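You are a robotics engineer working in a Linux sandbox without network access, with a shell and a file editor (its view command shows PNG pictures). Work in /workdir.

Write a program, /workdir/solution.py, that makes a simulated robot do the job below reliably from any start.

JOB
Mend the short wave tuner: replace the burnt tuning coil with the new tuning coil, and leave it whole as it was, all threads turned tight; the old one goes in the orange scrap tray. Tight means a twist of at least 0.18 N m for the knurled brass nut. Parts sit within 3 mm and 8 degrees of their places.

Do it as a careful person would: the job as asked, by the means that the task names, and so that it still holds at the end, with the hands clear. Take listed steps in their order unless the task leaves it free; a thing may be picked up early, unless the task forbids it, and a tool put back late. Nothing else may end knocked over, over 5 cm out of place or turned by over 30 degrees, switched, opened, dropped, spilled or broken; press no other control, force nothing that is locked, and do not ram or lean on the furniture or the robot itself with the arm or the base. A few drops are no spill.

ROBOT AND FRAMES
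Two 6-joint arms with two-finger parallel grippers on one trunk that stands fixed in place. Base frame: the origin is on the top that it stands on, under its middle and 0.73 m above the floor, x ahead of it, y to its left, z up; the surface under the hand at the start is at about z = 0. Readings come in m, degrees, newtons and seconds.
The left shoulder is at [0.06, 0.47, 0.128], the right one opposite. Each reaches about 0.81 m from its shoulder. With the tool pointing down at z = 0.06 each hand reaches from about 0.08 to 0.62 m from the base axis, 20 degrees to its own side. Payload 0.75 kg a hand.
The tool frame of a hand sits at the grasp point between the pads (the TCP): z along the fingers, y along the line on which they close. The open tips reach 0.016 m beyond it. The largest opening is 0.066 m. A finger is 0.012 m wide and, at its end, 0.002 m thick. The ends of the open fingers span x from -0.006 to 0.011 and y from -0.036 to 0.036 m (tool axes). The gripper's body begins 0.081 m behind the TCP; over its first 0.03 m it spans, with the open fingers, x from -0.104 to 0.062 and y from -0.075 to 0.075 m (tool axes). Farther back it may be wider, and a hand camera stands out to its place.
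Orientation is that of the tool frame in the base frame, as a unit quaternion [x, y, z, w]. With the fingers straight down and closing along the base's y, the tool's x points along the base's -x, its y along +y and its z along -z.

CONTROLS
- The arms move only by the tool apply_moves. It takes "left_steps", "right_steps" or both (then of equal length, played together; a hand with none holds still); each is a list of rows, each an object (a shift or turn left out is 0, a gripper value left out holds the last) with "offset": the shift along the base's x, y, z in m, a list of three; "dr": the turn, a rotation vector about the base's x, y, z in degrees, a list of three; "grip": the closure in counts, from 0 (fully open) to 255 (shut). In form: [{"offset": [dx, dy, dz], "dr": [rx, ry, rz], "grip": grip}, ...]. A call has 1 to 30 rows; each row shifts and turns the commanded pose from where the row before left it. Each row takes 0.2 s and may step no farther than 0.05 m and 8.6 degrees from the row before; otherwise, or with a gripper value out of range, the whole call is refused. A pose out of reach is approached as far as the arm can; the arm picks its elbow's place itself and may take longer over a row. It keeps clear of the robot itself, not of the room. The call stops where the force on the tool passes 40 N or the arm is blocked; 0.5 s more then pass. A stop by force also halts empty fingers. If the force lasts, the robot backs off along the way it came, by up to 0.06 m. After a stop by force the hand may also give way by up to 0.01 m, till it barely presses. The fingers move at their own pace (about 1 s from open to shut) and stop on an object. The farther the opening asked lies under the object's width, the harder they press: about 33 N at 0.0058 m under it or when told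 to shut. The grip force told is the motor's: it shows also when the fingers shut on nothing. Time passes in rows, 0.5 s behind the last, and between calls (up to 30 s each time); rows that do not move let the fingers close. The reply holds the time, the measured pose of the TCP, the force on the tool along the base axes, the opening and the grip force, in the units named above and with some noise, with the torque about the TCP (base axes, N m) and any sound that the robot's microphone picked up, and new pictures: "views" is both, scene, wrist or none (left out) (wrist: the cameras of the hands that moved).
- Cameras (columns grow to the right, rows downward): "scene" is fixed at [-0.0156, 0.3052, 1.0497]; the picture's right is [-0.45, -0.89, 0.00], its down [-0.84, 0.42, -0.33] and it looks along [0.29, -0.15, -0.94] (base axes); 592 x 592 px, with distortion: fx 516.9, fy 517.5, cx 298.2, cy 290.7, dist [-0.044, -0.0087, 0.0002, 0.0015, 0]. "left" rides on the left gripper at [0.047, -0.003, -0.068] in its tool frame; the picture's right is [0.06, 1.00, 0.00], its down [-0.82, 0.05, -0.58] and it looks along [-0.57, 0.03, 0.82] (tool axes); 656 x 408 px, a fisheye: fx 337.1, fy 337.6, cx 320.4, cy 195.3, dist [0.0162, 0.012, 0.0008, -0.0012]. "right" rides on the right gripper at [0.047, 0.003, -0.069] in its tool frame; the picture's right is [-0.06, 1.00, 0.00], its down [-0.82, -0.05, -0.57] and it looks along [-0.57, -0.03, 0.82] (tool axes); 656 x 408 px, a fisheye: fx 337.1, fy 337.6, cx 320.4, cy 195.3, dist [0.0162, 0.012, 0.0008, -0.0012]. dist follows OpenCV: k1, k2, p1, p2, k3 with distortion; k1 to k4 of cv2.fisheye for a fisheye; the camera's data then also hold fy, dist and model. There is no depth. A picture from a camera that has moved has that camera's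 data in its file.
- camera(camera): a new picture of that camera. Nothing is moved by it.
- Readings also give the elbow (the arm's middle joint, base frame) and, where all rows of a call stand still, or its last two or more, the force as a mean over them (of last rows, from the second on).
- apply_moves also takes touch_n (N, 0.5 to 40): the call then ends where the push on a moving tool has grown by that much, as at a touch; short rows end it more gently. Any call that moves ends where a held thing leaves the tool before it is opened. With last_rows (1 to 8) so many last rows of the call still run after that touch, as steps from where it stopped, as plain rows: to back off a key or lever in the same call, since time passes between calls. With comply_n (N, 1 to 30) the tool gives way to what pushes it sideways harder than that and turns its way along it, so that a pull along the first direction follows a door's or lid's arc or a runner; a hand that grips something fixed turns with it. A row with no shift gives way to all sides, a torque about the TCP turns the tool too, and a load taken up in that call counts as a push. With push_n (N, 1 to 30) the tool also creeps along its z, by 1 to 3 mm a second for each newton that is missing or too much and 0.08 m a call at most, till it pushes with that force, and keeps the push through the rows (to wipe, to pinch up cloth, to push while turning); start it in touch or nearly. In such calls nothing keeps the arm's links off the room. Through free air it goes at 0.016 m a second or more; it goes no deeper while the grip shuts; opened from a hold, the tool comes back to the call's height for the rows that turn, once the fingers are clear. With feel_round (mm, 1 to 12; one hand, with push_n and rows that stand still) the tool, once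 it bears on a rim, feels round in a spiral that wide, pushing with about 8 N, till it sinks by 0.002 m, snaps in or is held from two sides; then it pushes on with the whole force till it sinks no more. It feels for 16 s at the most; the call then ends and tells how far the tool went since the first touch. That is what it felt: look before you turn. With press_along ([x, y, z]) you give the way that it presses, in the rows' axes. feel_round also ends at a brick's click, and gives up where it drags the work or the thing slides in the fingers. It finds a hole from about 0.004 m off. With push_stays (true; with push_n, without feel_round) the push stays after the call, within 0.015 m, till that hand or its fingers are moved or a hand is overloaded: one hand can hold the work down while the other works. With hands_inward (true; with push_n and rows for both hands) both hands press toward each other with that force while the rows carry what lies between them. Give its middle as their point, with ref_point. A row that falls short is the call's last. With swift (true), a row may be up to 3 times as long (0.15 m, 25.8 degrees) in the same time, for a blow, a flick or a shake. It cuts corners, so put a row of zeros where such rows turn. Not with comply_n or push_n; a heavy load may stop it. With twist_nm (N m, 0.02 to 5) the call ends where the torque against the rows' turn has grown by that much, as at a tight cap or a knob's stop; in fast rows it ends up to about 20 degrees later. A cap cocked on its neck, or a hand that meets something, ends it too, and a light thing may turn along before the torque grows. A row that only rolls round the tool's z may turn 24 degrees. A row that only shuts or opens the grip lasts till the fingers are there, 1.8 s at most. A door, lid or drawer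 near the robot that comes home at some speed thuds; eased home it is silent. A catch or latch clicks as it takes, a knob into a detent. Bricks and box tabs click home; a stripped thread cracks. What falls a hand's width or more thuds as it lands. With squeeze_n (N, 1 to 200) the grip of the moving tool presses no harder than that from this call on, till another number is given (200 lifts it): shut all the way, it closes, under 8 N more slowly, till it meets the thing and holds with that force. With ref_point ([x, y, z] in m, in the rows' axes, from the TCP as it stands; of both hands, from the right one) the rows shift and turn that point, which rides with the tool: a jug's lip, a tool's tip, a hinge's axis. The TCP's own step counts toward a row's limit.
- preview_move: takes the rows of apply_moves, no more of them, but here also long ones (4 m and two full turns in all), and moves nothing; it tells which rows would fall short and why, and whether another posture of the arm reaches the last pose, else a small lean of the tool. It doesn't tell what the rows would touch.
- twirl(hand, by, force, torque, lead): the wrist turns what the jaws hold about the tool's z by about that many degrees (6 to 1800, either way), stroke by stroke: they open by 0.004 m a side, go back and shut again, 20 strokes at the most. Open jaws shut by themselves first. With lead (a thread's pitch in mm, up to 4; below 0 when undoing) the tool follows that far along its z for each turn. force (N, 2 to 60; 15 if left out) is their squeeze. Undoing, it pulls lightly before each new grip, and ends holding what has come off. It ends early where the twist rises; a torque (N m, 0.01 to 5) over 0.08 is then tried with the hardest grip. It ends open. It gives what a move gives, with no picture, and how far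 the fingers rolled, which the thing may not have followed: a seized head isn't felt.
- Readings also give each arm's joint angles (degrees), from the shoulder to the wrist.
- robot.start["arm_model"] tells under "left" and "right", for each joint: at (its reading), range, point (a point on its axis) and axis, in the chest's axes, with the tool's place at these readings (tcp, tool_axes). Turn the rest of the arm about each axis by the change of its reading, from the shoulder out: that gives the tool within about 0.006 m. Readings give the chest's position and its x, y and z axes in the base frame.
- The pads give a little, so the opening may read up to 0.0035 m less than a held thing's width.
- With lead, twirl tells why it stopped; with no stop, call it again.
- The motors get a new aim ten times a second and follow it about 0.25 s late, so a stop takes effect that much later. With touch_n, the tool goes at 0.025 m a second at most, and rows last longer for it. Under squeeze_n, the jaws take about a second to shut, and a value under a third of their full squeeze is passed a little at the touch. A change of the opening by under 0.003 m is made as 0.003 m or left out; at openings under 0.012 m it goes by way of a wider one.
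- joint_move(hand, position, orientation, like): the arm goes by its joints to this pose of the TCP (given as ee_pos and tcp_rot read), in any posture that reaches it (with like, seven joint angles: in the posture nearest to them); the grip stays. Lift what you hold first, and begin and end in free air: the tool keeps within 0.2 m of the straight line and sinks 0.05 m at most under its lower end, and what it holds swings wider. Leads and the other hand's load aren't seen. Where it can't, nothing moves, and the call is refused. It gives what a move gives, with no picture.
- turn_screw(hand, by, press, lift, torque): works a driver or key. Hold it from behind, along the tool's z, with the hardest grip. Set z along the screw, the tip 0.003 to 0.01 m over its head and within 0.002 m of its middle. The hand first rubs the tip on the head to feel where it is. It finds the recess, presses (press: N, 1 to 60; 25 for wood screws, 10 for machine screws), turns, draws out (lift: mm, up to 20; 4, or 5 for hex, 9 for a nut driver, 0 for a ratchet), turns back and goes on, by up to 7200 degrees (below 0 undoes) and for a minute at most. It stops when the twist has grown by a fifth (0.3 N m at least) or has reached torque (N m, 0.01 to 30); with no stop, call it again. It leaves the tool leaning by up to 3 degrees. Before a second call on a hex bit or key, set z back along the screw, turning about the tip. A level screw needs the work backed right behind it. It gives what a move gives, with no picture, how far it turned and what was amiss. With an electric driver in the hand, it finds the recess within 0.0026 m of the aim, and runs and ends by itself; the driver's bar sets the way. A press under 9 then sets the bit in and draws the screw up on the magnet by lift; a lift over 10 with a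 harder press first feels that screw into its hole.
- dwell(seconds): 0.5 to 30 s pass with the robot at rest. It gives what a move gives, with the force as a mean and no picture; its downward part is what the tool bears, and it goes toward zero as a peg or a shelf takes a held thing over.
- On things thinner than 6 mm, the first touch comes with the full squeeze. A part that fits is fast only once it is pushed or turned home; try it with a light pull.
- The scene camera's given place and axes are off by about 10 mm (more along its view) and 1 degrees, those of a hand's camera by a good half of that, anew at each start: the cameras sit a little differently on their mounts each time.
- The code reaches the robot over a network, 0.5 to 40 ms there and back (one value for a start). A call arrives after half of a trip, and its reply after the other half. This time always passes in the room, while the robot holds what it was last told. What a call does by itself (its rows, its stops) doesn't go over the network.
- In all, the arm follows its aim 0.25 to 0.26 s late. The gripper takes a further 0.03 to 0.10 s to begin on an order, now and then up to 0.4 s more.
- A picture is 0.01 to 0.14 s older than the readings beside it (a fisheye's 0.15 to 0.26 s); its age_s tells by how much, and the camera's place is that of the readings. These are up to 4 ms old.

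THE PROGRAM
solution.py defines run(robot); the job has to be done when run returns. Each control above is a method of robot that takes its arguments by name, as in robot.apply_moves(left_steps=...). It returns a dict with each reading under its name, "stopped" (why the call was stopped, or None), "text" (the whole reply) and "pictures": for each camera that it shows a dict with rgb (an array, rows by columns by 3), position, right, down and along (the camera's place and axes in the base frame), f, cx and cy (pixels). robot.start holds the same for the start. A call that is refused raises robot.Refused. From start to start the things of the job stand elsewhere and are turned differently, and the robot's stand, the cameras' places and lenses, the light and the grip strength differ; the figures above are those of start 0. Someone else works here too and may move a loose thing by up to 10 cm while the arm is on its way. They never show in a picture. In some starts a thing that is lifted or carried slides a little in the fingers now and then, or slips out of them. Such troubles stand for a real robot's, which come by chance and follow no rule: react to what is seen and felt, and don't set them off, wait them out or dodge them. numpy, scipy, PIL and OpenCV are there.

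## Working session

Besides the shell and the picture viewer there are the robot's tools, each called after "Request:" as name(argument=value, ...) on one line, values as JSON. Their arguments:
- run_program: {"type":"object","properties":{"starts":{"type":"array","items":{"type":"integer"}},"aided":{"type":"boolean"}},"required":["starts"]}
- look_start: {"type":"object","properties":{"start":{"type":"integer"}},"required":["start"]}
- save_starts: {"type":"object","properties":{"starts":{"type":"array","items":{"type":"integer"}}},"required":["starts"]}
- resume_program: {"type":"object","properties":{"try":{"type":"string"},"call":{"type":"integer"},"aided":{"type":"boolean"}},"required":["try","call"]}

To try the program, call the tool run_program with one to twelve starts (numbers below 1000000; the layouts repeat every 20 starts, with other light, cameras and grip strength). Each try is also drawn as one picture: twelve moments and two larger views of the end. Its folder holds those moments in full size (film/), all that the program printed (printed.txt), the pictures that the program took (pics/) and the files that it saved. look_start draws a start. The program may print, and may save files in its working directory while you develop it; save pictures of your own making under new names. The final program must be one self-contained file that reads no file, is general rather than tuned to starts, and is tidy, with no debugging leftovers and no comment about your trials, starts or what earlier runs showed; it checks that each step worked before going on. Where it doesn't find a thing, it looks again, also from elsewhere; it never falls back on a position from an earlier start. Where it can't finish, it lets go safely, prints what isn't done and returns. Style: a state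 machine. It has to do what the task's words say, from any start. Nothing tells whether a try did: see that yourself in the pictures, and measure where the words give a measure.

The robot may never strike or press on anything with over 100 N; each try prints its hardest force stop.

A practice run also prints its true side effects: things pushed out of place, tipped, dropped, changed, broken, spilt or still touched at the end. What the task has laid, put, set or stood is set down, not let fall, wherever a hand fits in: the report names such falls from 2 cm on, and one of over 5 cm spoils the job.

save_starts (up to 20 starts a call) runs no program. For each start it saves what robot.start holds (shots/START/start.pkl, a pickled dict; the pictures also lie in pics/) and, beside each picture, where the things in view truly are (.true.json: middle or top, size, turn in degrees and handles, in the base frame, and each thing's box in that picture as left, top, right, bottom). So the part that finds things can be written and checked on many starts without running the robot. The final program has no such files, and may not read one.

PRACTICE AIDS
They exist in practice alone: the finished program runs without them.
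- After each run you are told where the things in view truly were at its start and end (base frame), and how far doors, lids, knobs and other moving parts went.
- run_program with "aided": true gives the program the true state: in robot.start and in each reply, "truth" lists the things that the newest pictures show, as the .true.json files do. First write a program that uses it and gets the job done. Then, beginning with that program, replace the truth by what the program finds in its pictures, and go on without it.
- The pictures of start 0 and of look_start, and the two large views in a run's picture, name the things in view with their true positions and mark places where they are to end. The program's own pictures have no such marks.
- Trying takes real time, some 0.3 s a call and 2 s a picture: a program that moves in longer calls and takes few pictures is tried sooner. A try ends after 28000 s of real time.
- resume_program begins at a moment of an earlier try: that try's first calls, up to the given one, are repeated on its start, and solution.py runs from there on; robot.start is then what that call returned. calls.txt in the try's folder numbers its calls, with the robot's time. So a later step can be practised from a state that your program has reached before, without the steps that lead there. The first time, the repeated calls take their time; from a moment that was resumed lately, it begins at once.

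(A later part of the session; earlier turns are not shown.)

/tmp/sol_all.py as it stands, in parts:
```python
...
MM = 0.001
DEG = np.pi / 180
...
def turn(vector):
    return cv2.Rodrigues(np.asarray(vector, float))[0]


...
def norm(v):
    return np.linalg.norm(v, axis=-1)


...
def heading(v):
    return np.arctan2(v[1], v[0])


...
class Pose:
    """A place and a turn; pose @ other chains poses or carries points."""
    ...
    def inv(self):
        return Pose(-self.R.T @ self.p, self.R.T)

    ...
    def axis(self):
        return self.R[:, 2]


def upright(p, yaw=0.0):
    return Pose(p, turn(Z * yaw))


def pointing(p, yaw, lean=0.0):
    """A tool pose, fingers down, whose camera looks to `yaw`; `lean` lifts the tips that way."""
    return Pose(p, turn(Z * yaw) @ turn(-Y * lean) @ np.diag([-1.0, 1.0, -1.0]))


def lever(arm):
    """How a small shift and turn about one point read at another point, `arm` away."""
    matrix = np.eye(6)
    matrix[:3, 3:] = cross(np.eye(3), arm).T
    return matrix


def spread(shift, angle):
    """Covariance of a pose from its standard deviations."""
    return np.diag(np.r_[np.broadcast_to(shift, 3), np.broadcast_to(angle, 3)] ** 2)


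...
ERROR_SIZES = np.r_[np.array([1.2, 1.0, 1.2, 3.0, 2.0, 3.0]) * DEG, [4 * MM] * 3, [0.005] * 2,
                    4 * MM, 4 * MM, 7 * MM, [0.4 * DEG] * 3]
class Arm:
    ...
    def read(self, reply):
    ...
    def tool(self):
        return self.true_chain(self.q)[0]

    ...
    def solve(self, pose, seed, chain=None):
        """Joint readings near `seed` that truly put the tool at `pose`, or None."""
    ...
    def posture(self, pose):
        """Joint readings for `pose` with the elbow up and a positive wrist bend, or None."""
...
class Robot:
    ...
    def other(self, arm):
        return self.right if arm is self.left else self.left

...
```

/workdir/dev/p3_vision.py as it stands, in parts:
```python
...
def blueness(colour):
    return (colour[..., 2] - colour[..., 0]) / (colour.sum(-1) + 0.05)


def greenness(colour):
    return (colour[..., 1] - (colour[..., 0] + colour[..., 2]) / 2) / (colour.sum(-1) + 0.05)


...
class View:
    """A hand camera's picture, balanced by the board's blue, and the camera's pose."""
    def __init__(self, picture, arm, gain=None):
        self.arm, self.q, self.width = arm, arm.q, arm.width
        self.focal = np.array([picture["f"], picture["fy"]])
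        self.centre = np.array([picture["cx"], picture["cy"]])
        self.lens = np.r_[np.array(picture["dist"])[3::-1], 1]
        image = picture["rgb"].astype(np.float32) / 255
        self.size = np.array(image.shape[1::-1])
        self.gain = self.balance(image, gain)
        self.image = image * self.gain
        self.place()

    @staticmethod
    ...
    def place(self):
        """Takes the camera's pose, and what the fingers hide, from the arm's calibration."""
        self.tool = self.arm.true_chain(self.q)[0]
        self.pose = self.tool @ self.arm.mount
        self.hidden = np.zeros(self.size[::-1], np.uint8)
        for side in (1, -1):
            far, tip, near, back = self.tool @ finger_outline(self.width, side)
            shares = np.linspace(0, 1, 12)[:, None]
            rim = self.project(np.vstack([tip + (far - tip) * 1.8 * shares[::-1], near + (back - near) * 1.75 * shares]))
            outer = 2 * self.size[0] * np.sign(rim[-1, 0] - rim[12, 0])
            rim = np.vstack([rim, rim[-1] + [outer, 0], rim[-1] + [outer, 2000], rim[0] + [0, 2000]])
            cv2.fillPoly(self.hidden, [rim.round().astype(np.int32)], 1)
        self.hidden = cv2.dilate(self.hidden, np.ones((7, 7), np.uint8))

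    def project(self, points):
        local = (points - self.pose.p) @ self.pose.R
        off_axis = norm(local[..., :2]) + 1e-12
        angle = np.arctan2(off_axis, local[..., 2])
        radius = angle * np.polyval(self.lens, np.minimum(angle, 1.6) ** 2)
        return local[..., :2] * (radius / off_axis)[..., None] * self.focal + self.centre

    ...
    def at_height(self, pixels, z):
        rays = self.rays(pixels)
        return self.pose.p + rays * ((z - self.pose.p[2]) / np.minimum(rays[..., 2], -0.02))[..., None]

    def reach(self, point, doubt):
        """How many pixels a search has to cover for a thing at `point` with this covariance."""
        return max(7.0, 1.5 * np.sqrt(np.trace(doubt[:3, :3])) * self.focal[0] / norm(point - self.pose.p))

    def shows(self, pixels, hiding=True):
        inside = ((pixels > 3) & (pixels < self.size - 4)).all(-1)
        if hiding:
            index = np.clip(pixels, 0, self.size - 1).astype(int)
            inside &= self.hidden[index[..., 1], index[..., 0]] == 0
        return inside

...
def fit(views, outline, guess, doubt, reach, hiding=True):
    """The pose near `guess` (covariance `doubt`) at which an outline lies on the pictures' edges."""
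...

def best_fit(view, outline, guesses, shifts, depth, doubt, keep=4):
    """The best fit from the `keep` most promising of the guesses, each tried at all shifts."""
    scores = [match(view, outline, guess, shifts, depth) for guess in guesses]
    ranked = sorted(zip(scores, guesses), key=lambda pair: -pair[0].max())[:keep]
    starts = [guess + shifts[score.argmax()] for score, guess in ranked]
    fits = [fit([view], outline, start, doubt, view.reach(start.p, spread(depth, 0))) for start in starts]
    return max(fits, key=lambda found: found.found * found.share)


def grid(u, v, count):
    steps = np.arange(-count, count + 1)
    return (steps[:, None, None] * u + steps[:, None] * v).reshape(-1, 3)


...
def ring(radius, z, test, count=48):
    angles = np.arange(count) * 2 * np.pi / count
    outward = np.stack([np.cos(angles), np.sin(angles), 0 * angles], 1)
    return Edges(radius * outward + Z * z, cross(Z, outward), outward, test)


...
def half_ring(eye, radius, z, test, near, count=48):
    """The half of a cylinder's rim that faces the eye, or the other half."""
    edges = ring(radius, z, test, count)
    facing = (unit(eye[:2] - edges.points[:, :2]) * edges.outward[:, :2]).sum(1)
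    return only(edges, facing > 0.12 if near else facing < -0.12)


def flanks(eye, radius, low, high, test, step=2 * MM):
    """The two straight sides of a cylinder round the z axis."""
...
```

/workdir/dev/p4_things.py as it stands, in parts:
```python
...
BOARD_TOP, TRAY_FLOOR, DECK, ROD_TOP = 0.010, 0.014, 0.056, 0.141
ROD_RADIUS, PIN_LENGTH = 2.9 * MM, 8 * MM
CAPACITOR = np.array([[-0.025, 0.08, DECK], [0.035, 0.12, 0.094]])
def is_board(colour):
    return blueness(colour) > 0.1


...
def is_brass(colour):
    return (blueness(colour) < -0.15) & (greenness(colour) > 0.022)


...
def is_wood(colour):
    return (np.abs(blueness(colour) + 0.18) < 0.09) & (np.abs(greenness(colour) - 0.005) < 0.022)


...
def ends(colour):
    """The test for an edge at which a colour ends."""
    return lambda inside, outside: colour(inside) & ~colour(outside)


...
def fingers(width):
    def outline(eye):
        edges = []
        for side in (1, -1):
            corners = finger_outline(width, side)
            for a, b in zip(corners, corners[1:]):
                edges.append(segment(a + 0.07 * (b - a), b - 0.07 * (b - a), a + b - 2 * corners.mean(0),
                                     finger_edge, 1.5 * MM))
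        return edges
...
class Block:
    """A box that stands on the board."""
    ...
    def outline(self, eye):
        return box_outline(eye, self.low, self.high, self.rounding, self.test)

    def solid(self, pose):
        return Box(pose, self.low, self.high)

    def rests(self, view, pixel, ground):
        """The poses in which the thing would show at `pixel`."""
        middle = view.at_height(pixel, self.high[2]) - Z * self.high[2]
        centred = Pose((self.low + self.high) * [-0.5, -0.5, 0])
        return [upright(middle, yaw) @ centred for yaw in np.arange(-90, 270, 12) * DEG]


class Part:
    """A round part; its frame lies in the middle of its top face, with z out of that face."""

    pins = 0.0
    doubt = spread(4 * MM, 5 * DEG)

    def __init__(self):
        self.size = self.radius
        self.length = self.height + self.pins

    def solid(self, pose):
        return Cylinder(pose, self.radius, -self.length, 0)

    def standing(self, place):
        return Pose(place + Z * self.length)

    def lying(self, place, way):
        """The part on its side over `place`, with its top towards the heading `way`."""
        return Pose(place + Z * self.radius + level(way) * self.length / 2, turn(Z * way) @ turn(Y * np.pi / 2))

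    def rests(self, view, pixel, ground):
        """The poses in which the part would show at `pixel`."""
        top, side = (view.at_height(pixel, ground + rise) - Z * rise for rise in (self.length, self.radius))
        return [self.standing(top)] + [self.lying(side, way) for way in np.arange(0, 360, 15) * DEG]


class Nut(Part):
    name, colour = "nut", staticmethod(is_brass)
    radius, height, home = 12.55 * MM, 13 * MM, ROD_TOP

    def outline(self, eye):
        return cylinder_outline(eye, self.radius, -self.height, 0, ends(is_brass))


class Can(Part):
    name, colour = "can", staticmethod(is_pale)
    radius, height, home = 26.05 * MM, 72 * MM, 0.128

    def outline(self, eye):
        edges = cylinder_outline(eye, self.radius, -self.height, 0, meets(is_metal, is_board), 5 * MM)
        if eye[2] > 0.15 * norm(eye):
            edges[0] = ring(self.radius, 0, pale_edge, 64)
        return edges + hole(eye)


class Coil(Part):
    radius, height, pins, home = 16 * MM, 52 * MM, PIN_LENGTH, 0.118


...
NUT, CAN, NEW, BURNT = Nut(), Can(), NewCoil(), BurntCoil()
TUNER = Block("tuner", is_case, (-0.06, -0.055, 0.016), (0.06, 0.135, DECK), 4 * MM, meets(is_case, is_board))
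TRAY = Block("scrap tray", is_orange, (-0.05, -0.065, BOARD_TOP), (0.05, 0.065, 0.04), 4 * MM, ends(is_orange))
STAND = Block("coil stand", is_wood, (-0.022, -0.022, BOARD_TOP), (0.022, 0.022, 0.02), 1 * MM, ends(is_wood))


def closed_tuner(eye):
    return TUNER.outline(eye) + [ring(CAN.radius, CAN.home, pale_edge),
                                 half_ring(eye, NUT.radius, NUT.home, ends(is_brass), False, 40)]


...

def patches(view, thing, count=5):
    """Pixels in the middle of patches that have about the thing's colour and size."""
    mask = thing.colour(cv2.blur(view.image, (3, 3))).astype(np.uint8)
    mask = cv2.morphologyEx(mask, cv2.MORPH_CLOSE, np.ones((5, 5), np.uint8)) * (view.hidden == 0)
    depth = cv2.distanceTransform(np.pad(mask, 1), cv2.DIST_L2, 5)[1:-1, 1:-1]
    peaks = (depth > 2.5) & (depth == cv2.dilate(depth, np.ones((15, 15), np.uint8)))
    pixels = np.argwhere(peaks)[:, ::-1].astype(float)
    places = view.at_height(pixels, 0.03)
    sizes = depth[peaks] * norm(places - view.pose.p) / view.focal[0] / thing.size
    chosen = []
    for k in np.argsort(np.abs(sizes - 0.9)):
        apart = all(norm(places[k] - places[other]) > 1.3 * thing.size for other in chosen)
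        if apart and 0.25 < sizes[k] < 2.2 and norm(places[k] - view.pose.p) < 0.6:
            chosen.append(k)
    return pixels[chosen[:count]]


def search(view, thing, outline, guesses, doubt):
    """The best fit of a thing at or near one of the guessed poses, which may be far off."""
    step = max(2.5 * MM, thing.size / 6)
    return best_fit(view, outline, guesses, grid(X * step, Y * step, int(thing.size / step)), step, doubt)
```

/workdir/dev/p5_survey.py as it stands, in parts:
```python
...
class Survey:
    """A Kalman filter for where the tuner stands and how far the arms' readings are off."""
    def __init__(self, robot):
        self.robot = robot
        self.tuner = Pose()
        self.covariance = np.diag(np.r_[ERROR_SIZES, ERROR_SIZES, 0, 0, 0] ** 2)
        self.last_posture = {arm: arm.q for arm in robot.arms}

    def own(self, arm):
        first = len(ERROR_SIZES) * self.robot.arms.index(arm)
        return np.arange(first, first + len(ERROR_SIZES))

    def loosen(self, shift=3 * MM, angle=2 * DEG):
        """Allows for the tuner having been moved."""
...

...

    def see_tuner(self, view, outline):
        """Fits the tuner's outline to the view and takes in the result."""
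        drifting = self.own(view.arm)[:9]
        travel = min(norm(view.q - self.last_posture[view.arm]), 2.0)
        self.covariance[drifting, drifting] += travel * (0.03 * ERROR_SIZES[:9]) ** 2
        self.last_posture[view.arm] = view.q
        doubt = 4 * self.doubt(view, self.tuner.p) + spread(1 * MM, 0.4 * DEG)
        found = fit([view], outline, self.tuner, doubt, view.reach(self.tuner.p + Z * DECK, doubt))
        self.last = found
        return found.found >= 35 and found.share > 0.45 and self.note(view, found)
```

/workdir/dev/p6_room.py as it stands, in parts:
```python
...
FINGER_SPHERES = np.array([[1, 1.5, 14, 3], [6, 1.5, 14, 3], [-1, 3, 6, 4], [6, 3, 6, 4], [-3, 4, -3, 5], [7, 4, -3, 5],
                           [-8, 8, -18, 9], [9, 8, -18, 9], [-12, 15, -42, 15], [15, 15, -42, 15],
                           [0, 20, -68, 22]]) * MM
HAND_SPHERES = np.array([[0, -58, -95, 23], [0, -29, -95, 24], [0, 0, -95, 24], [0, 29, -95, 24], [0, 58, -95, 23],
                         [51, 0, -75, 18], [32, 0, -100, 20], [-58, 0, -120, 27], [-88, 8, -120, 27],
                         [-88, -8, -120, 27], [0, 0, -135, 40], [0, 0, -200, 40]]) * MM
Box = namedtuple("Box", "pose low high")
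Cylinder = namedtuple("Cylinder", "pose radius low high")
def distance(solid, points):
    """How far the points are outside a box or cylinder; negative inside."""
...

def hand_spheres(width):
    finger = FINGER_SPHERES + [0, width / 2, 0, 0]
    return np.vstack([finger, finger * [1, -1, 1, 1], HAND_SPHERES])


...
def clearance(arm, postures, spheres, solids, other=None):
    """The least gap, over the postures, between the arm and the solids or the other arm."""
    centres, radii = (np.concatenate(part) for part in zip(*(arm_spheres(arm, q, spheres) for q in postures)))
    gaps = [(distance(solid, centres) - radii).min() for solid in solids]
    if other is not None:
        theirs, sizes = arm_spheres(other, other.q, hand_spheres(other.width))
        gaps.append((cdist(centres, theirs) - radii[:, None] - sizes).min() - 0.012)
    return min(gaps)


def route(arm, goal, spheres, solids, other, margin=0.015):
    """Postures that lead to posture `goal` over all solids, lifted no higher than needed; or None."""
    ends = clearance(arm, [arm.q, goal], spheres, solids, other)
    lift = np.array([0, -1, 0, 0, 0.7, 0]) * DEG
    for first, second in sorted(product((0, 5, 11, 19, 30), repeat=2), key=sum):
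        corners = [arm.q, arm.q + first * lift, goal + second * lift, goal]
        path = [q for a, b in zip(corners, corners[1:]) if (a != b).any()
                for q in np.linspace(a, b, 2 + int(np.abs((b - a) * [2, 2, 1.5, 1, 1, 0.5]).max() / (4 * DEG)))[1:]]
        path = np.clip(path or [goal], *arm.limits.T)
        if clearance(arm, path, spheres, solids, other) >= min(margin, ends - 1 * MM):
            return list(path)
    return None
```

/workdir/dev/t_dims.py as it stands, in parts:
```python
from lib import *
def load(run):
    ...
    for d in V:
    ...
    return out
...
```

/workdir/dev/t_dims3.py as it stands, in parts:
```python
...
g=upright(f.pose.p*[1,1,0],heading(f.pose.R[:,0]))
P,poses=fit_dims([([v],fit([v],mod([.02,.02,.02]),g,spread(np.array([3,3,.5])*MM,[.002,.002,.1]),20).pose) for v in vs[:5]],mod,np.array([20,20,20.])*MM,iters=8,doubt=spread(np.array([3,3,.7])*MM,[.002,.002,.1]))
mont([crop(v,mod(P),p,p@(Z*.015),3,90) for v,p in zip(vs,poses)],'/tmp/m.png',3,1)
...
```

View /tmp/m.png

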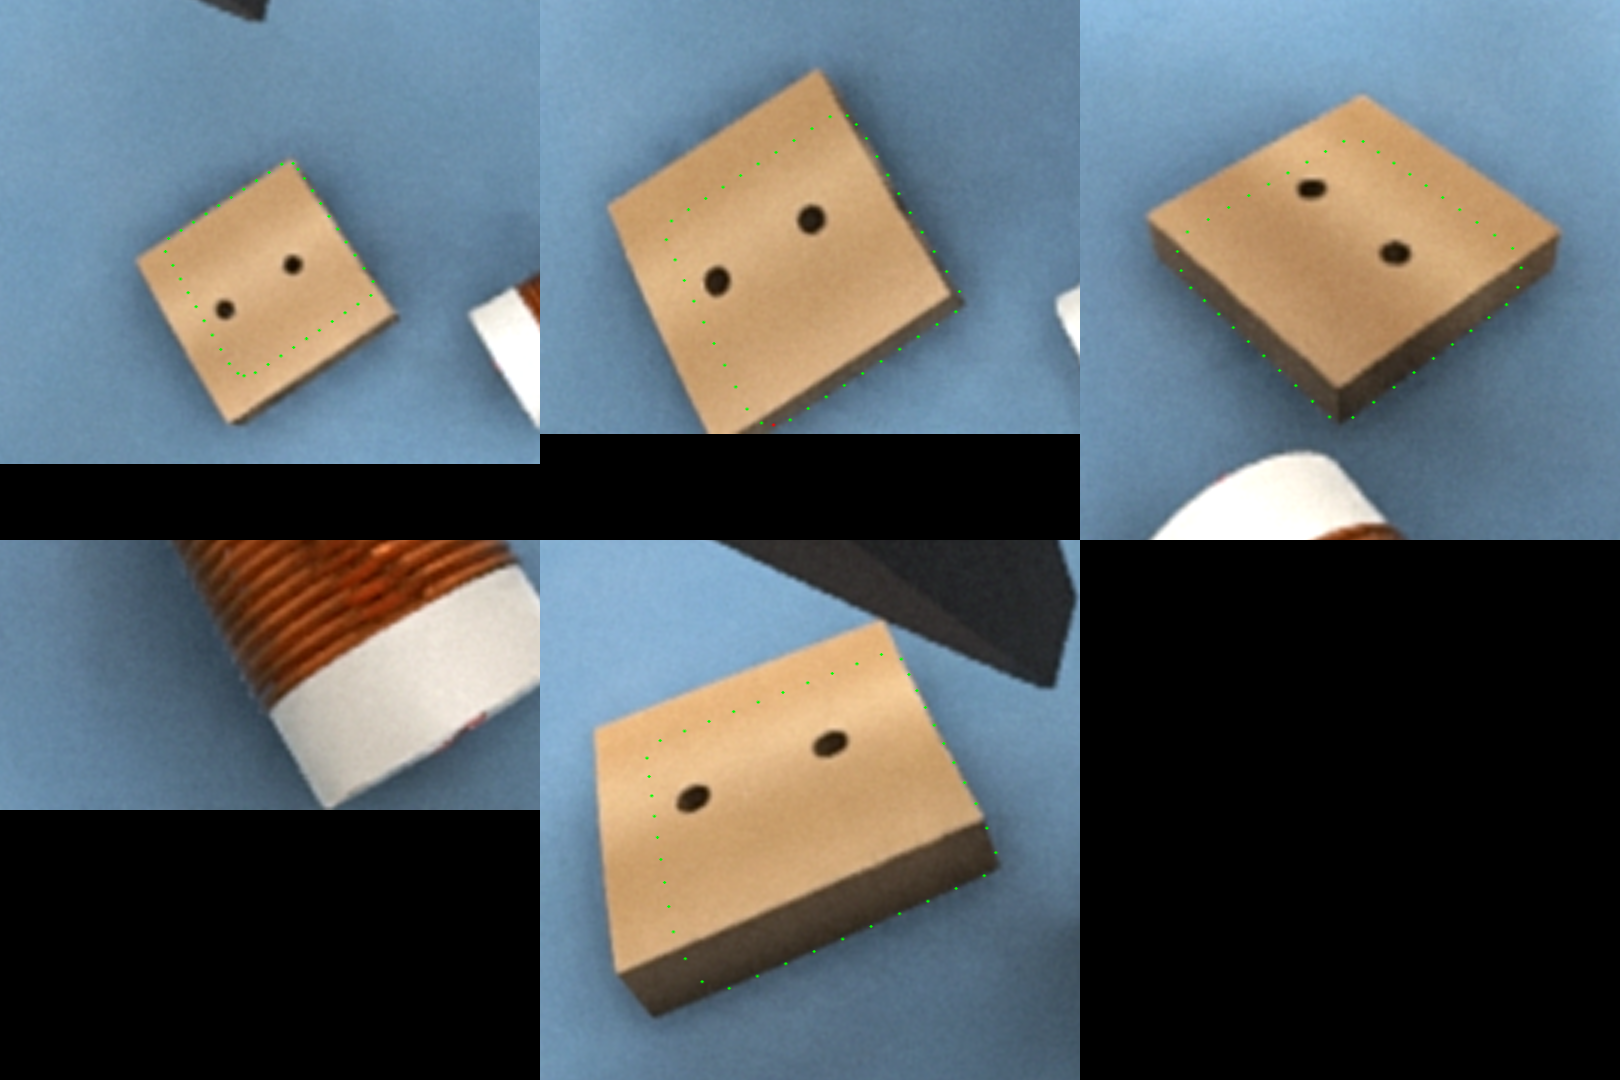

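```bash
cd /workdir/dev; sed -i 's/mod(\[.02,.02,.02\])/mod([.025,.025,.02])/; s/np.array(\[20,20,20.\])/np.array([25,25,20.])/' t_dims3.py; python3 t_dims3.py | head -9
```

```text
[0.33 0.33 0.01] 0.9090909090909091 -89.56964015716959
[24.94 24.88 20.23] 0.75 0.14
[24.94 24.88 20.25] 0.75 0.11
[24.94 24.88 20.24] 0.75 0.11
[24.94 24.88 20.25] 0.75 0.11
[24.95 24.88 20.24] 0.75 0.11
[24.95 24.88 20.23] 0.75 0.11
[24.95 24.88 20.23] 0.75 0.11
[24.95 24.88 20.23] 0.75 0.11
```

```bash
cd /workdir/dev
python3 - <<'E'
s=open('p4_things.py').read()
s=s.replace('STAND = Block("coil stand", is_wood, (-0.022, -0.022, BOARD_TOP), (0.022, 0.022, 0.02), 1 * MM, ends(is_wood))','STAND = Block("coil stand", is_wood, (-0.025, -0.025, BOARD_TOP), (0.025, 0.025, 0.02), 0.5 * MM, ends(is_wood))')
s=s.replace("(np.abs(blueness(colour) + 0.18) < 0.09)","(np.abs(blueness(colour) + 0.17) < 0.1)")
a=s.index("def closed_tuner"); b=s.index("def patches")
s=s[:a]+'''def rod_outline(eye, low):
    """The rod from its chamfered tip down to the height `low`."""
    high = ROD_TOP - 1.8 * MM
    return (flanks(eye, ROD_RADIUS, low, high, ends(is_brass), max(0.8 * MM, (high - low) / 20))
            + [half_ring(eye, 1.9 * MM, ROD_TOP, ends(is_brass), False, 20)])


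def stripe_heading(view, pose):
    """The heading of the red stripe on a coil's top face, which lies over its pins; or None."""
    angles, radii = np.arange(0, 360) * DEG, np.linspace(6, 13, 8) * MM
    flat = radii[:, None] * np.stack([np.cos(angles), np.sin(angles), 0 * angles], 1)[:, None]
    pixels = view.project(upright(pose.p) @ flat)
    colours = view.colours(pixels)
    redness = np.where(view.shows(pixels) & ~is_brass(colours), -greenness(colours) - blueness(colours) / 3, np.nan)
    redness = np.nan_to_num(redness - np.nanmedian(redness)).mean(1)
    profile = gaussian_filter1d(redness[:180] + redness[180:], 3, mode="wrap")
    weights = np.maximum(profile - profile.max() / 2, 0)
    return np.angle(weights @ np.exp(2j * angles[:180])) / 2 if profile.max() > 0.04 else None


'''+s[b:]
s=s.replace('''    pins = 0.0
    doubt = spread(4 * MM, 5 * DEG)
''','''    pins, squeeze = 0.0, 200
    doubt = spread([4 * MM, 4 * MM, 2.5 * MM], [1.5 * DEG, 1.5 * DEG, 8 * DEG])
''')
s=s.replace('''    def standing(self, place):''','''    def spheres(self, pose):
        centres = pose @ (-Z * self.length * np.array([[1], [3], [5]]) / 6)
        return np.c_[centres, [np.hypot(self.radius, self.length / 6)] * 3]

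    def grasp(self, tilt, beyond):
        """The tool's pose in the part's frame, with the grip point `beyond` the tool's centre."""
        return pointing(-Z * self.grip_depth, 0.0, tilt) @ Pose(-Z * beyond)

    def standing(self, place):''')
s=s.replace('''    radius, height, home = 12.55 * MM, 13 * MM, ROD_TOP
''','''    radius, height, grip_depth, beyonds = 12.55 * MM, 13 * MM, 6.5 * MM, (12.5 * MM,)
    mouth, home, loose = 13 * MM, ROD_TOP, ROD_TOP + 5.5 * MM
''')
s=s.replace('''    radius, height, home = 26.05 * MM, 72 * MM, 0.128
''','''    radius, height, grip_depth, beyonds = 26.05 * MM, 72 * MM, 20 * MM, (7 * MM,)
    mouth, home, loose, squeeze = 2 * MM, 0.128, 0.128, 14
''')
s=s.replace('''    radius, height, pins, home = 16 * MM, 52 * MM, PIN_LENGTH, 0.118
''','''    radius, height, grip_depth, beyonds = 16 * MM, 52 * MM, 19 * MM, (7 * MM, 11 * MM, 14 * MM)
    mouth, home, loose, pins = 52 * MM, 0.118, 0.126, 8 * MM
''')
s=s.replace("ROD_RADIUS, PIN_LENGTH = 2.9 * MM, 8 * MM","ROD_RADIUS = 2.9 * MM")
s=s.replace('''    """A round part; its frame lies in the middle of its top face, with z out of that face."""
''','''    """A round part; its frame lies in the middle of its top face, with z out of that face.

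    The rod enters its bore at the depth `mouth`.  Laid on the rod, its top comes
    to the height `loose`, and pressed or screwed down to the height `home`.
    """
''')
open('p4_things.py','w').write(s)

s=open('p3_vision.py').read()
s=s.replace('''        self.image = image * self.gain
        self.place()''','''        self.image = image * self.gain
        self.covered = np.zeros(image.shape[:2], np.uint8)
        self.place()''')
s=s.replace('''        self.hidden = np.zeros(self.size[::-1], np.uint8)
''','''        self.hidden = self.covered.copy()
''')
s=s.replace('''    def project(self, points):''','''    def cover(self, points):
        """Counts what lies behind the hull of these points as hidden."""
        cv2.fillConvexPoly(self.covered, cv2.convexHull(self.project(points).round().astype(np.int32)), 1)
        self.place()

    def project(self, points):''')
open('p3_vision.py','w').write(s)

s=open('p5_survey.py').read()
a=s.index("    def see_tuner")
s=s[:a]+'''    def drift(self, view):
        """Allows for the readings' errors changing a little with the posture."""
        drifting = self.own(view.arm)[:9]
        travel = min(norm(view.q - self.last_posture[view.arm]), 2.0)
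        self.covariance[drifting, drifting] += travel * (0.03 * ERROR_SIZES[:9]) ** 2
        self.last_posture[view.arm] = view.q

    def see_tuner(self, view, outline):
        """Fits the tuner's outline near its known place and takes in the result."""
        doubt = 4 * self.doubt(view, self.tuner.p) + spread(1 * MM, 0.4 * DEG)
        found = fit([view], outline, self.tuner, doubt, view.reach(self.tuner.p + Z * DECK, doubt))
        return found.found >= 25 and found.share > 0.45 and self.note(view, found)

    def find_tuner(self, view, outline):
        """Searches the whole view for the tuner and takes it to stand where it shows."""
        guesses = [guess for pixel in patches(view, TUNER, 3) for guess in TUNER.rests(view, pixel, 0.0)]
        if self.knows_tuner:
            guesses = [guess for guess in guesses if guess.R[:, 0] @ self.tuner.R[:, 0] > 0.3]
        if not guesses:
            return False
        found = search(view, TUNER, outline, guesses, 4 * self.doubt(view, guesses[0].p) + TUNER.doubt)
        if found.found < 70 or found.share < 0.5:
            return False
        self.tuner, self.knows_tuner = upright(found.pose.p * [1, 1, 0], heading(found.pose.R[:, 0])), True
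        self.loosen(0.05, 20 * DEG)
        return self.note(view, found)


'''
s=s.replace("        self.tuner = Pose()\n","        self.tuner, self.knows_tuner = Pose(), False\n")
open('p5_survey.py','w').write(s)

s=open('p6_room.py').read()
s=s.replace('''def hand_spheres(width):
    finger = FINGER_SPHERES + [0, width / 2, 0, 0]
    return np.vstack([finger, finger * [1, -1, 1, 1], HAND_SPHERES])
''','''def finger_spheres(width):
    finger = FINGER_SPHERES + [0, width / 2, 0, 0]
    return np.vstack([finger, finger * [1, -1, 1, 1]])


def hand_spheres(arm):
    """Spheres that cover the hand as it is now, and what it holds."""
    load = [arm.held.part.spheres(arm.held.grasp.inv())] if arm.held else []
    return np.vstack([finger_spheres(arm.width), HAND_SPHERES] + load)
''')
s=s.replace("hand_spheres(other.width)","hand_spheres(other)")
s=s.replace('''def route(arm, goal, spheres, solids, other, margin=0.015):
    """Postures that lead to posture `goal` over all solids, lifted no higher than needed; or None."""
''','''def route(arm, goal, solids, other, margin=0.015):
    """Postures that lead to posture `goal` over all solids, lifted no higher than needed; or None."""
    spheres = hand_spheres(arm)
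''')
s=s.rstrip()+'''


def strain_of(arm, poses, width, solids):
    """How awkward a row of nearby tool poses is for the arm; infinite if it is impossible."""
    if poses[0].axis[2] > -0.42:
        return np.inf
    postures = [arm.posture(poses[0])]
    for pose in poses[1:]:
        if arm.ease(postures[-1]) > 0:
            postures.append(arm.solve(pose, postures[-1]))
    ease = min(arm.ease(q) for q in postures)
    if ease < 1 * DEG:
        return np.inf
    finger_gap, hand_gap = (clearance(arm, postures, spheres, solids) for spheres in (finger_spheres(width), HAND_SPHERES))
    if finger_gap < 0.7 * MM or hand_gap < 4 * MM:
        return np.inf
    lacks = np.maximum([(14 * DEG - ease) / (8 * DEG), (20 * MM - hand_gap) / (12 * MM), (3 * MM - finger_gap) / (2 * MM)], 0)
    return lacks @ lacks + 0.3 * (postures[0][5] / np.pi) ** 2 + 0.15 * postures[0][3] ** 2


'''
open('p6_room.py','w').write(s)
E
cat > p7_bench.py <<'E'
# ---------------------------------------------------------------- the bench

Hold = namedtuple("Hold", "part grasp")


def convincing(found):
    return found.found >= 28 and found.share > 0.5


class Bench:
    """What is known of the things on the board, and how pictures keep it up to date."""

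    def __init__(self, robot):
        self.survey = Survey(robot)
        self.on_rod = {part: part.home for part in (BURNT, CAN, NUT)}
        self.places, self.gains = {}, {}
        self.board = np.array([[np.inf, np.inf], [-np.inf, -np.inf]])

    @property
    def tuner(self):
        return self.survey.tuner

    def pose_of(self, thing):
        return self.tuner + Z * self.on_rod[thing] if thing in self.on_rod else self.places.get(thing)

    def is_home(self, part, within=1.5 * MM):
        return abs(self.on_rod.get(part, np.inf) - part.home) < within

    def lies_on(self, part, block):
        """Whether the middle of a loose part is over the tuner or the tray."""
        pose = self.tuner if block is TUNER else self.places.get(block)
        if part not in self.places or pose is None:
            return False
        middle = pose.inv() @ (self.places[part] @ (-Z * part.length / 2))
        return bool(((middle > block.low) & (middle < block.high))[:2].all())

    def forget(self, thing):
        self.on_rod.pop(thing, None)
        self.places.pop(thing, None)

    def note(self, thing, pose):
        self.forget(thing)
        if isinstance(thing, Part) and norm((pose.p - self.tuner.p)[:2]) < 5 * MM and pose.axis[2] > 0.9:
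            self.on_rod[thing] = pose.p[2]
        else:
            self.places[thing] = pose

    def solids(self, without=None):
        """All that a hand must not touch; the things behind the board count as a stepped wall."""
        far = np.clip(self.board[1, 0], 0.45, 0.8)
        solids = [Box(Pose(), -np.ones(3), np.array([1, 1, BOARD_TOP])), Cylinder(Pose(), 0.08, 0, 1),
                  Box(Pose(X * far), np.array([0, -1, 0]), np.array([1, 1, 0.15])),
                  Box(Pose(X * far), np.array([0.07, -1, 0]), np.array([1, 1, 0.28]))]
        if self.survey.knows_tuner:
            solids += [TUNER.solid(self.tuner), Box(self.tuner, *CAPACITOR), Cylinder(self.tuner, ROD_RADIUS, 0, ROD_TOP)]
        for thing in [*self.on_rod, *self.places]:
            if thing is TRAY:
                for low, high in zip(TRAY.low + [[0, 0, 0], [0, 0, 0], [0, 0, 0], [0.096, 0, 0], [0, 0.126, 0]],
                                     TRAY.high - [[0, 0, 0.026], [0.096, 0, 0], [0, 0.126, 0], [0, 0, 0], [0, 0, 0]]):
                    solids.append(Box(self.places[TRAY], low, high))
            elif thing is not without:
                solids.append(thing.solid(self.pose_of(thing)))
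        return solids

    def tuner_outline(self, eye):
        edges, top = TUNER.outline(eye), max([0.07, *self.on_rod.values()])
        if top < ROD_TOP - 6 * MM:
            return edges + rod_outline(eye, top + 2 * MM)
        if self.is_home(CAN):
            edges.append(ring(CAN.radius, CAN.home, pale_edge))
        if self.is_home(NUT, 0.7 * MM):
            edges.append(half_ring(eye, NUT.radius, NUT.home, ends(is_brass), False, 40))
        return edges

    def view(self, picture, arm):
        view = View(picture, arm, self.gains.get(arm))
        self.gains[arm] = view.gain
        self.survey.drift(view)
        return view

    def see_tuner(self, view):
        """Looks for the tuner where it was, then allows for a nudge, then searches the view."""
        survey = self.survey
        if survey.knows_tuner:
            if survey.see_tuner(view, self.tuner_outline):
                return True
            survey.loosen(6 * MM, 3 * DEG)
            if survey.see_tuner(view, self.tuner_outline):
                return True
        return survey.find_tuner(view, self.tuner_outline)

    def see_board(self, view):
        mask = (is_board(cv2.blur(view.image, (5, 5))) & (view.hidden == 0)).astype(np.uint8)
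        count, labels, stats, _ = cv2.connectedComponentsWithStats(cv2.erode(mask, np.ones((3, 3), np.uint8)))
        if count > 1 and stats[1:, 4].max() > 12000:
            pixels = np.argwhere(labels == 1 + stats[1:, 4].argmax())[::11, ::-1].astype(float)
            low, high = np.percentile(view.at_height(pixels, BOARD_TOP)[:, :2], [0.3, 99.7], axis=0)
            self.board = np.array([np.minimum(self.board[0], low), np.maximum(self.board[1], high)])

    def see_hold(self, view):
        """Measures how the held part sits between the fingers."""
        part, grasp = view.arm.held
        grip = grasp.inv() @ (-Z * part.grip_depth)
        to_top = lever(grasp.inv().p - grip)
        to_base = np.kron(np.eye(2), view.tool.R) @ to_top
        doubt = to_base @ spread(np.array([3, 0.7, 3]) * MM, np.array([0.8, 5, 0.8]) * DEG) @ to_base.T
        guesses = [view.tool @ Pose(grip, turn(Y * angle)) @ Pose(-grip) @ grasp.inv()
                   for angle in np.array([0, -8, 8, -16, 16, -26, 26, -38, 38]) * DEG]
        found = fit([view], part.outline, guesses[0], doubt, 12)
        if found.share < 0.7:
            shifts = grid(view.tool.R[:, 0] * 2.5 * MM, view.tool.axis * 2.5 * MM, 7)
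            found = max(found, best_fit(view, part.outline, guesses, shifts, 2.5 * MM, doubt), key=merit)
        if found.found >= 20 and found.share > 0.4:
            view.arm.held = Hold(part, found.pose.inv() @ view.tool)
        pose = view.tool @ view.arm.held.grasp.inv()
        view.cover(np.vstack([pose @ ring(part.radius, z, None).points for z in (0, -part.length)]))
        return found.found >= 20 and found.share > 0.4

    def see(self, view, thing, anywhere=True):
        """The thing's pose as this view shows it, near its known place or else anywhere; or None."""
        expected = self.pose_of(thing)
        guesses = [] if expected is None else [expected]
        if thing is NEW and guesses and abs(expected.axis[2]) < 0.5:
            guesses.append(expected @ Pose(-Z * NEW.height, turn(Y * np.pi)))
        if thing in self.on_rod:
            guesses += [expected + Z * shift for shift in np.array([-8, -4, 4, 8]) * MM]
        found = search(view, thing, thing.outline, guesses, thing.doubt) if guesses else None
        if anywhere and not (found and convincing(found)):
            guesses = [guess for guess in self.guesses(view, thing) if self.may_hold_things(guess.p)]
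            found = search(view, thing, thing.outline, guesses, thing.doubt) if guesses else None
        if not (found and convincing(found)):
            return None
        self.note(thing, found.pose)
        return found.pose

    def guesses(self, view, thing):
        """Poses on the board, on the tuner's deck and on the rod that would suit the view."""
        for pixel in patches(view, thing):
            yield from thing.rests(view, pixel, BOARD_TOP)
            if isinstance(thing, Part):
                on_deck = thing.rests(view, pixel, DECK)
                yield from (pose for pose in on_deck
                            if distance(TUNER.solid(self.tuner), pose.p[None] * [1, 1, 0] + Z * DECK)[0] < thing.length / 2)
        if isinstance(thing, Part):
            yield from (self.tuner + Z * z for z in np.arange(thing.home, ROD_TOP + thing.mouth + 2 * MM, 5 * MM))

    def may_hold_things(self, place):
        return bool(((place[:2] > self.board[0] - 0.15) & (place[:2] < self.board[1] + [0.01, 0.15])).all())

    def free_spots(self, part):
        """Places on the board near the tuner where a part would be out of the way, the best first."""
        spots = self.tuner @ np.c_[PARKING[part], np.zeros(len(PARKING[part]))] + Z * BOARD_TOP
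        room = max(part.radius, part.length / 2)
        inside = ((spots[:, :2] > self.board[0] + room) & (spots[:, :2] < self.board[1] - room)).all(1)
        gaps = np.min([distance(solid, spots + Z * 8 * MM) for solid in self.solids(part)[1:]], axis=0)
        return spots[inside & (gaps > room + 0.018)]


# Places to put parts aside, in the tuner's frame.
PARKING = {NUT: [(-0.105, 0.0), (-0.105, 0.06), (-0.105, -0.06), (-0.03, -0.11), (0.11, 0.04), (0.0, 0.19), (-0.08, 0.19)],
           CAN: [(0.115, -0.10), (0.12, -0.03), (0.12, 0.06), (0.12, -0.17), (0.0, -0.115), (0.11, 0.18), (-0.1, -0.11)],
           NEW: [(-0.06, 0.22), (0.0, 0.2), (-0.08, 0.3), (0.08, 0.22), (0.0, 0.36), (0.09, 0.32), (-0.11, 0.12),
                 (-0.03, -0.115)]}
PARKING[BURNT] = PARKING[NEW][::-1]


E
python3 - <<'E'
s=open('/workdir/dev/p3_vision.py').read()
s=s.replace("    return max(fits, key=lambda found: found.found * found.share)\n","    return max(fits, key=merit)\n")
s=s.replace("def best_fit(","def merit(found):\n    return found.found * found.share\n\n\ndef best_fit(")
open('/workdir/dev/p3_vision.py','w').write(s)
E
python3 - <<'E'
import pickle,numpy as np
st=pickle.load(open('/workdir/shots/0/start.pkl','rb')); print(st['arm_model']['left']['range'], st['arm_model']['left']['at'])
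E
```

```text
[[-175.0, 175.0], [-104.0, 70.0], [0.0, 0.0], [2.0, 178.0], [-175.0, 175.0], [-105.0, 126.0], [-175.0, 175.0]] [49.23, 0.51, 0.01, 81.42, 0.08, 99.12, 48.95]
```

```bash
cd /workdir/dev; wc -l p[0-9]*.py; tail -5 p7_bench.py; grep -n "def merit\|def cover\|def strain_of\|def find_tuner\|def stripe_heading\|def grasp" p*.py; python3 -c "from lib import *; print('ok')"
```

```text
  114 p1_geometry.py
  268 p2_arm.py
  269 p3_vision.py
  232 p4_things.py
   92 p5_survey.py
   86 p6_room.py
  166 p7_bench.py
 1227 total
           NEW: [(-0.06, 0.22), (0.0, 0.2), (-0.08, 0.3), (0.08, 0.22), (0.0, 0.36), (0.09, 0.32), (-0.11, 0.12),
                 (-0.03, -0.115)]}
PARKING[BURNT] = PARKING[NEW][::-1]


p3_vision.py:73:    def cover(self, points):
p3_vision.py:181:def merit(found):
p4_things.py:123:    def grasp(self, tilt, beyond):
p4_things.py:197:def stripe_heading(view, pose):
p5_survey.py:78:    def find_tuner(self, view, outline):
p6_room.py:69:def strain_of(arm, poses, width, solids):
ok
```

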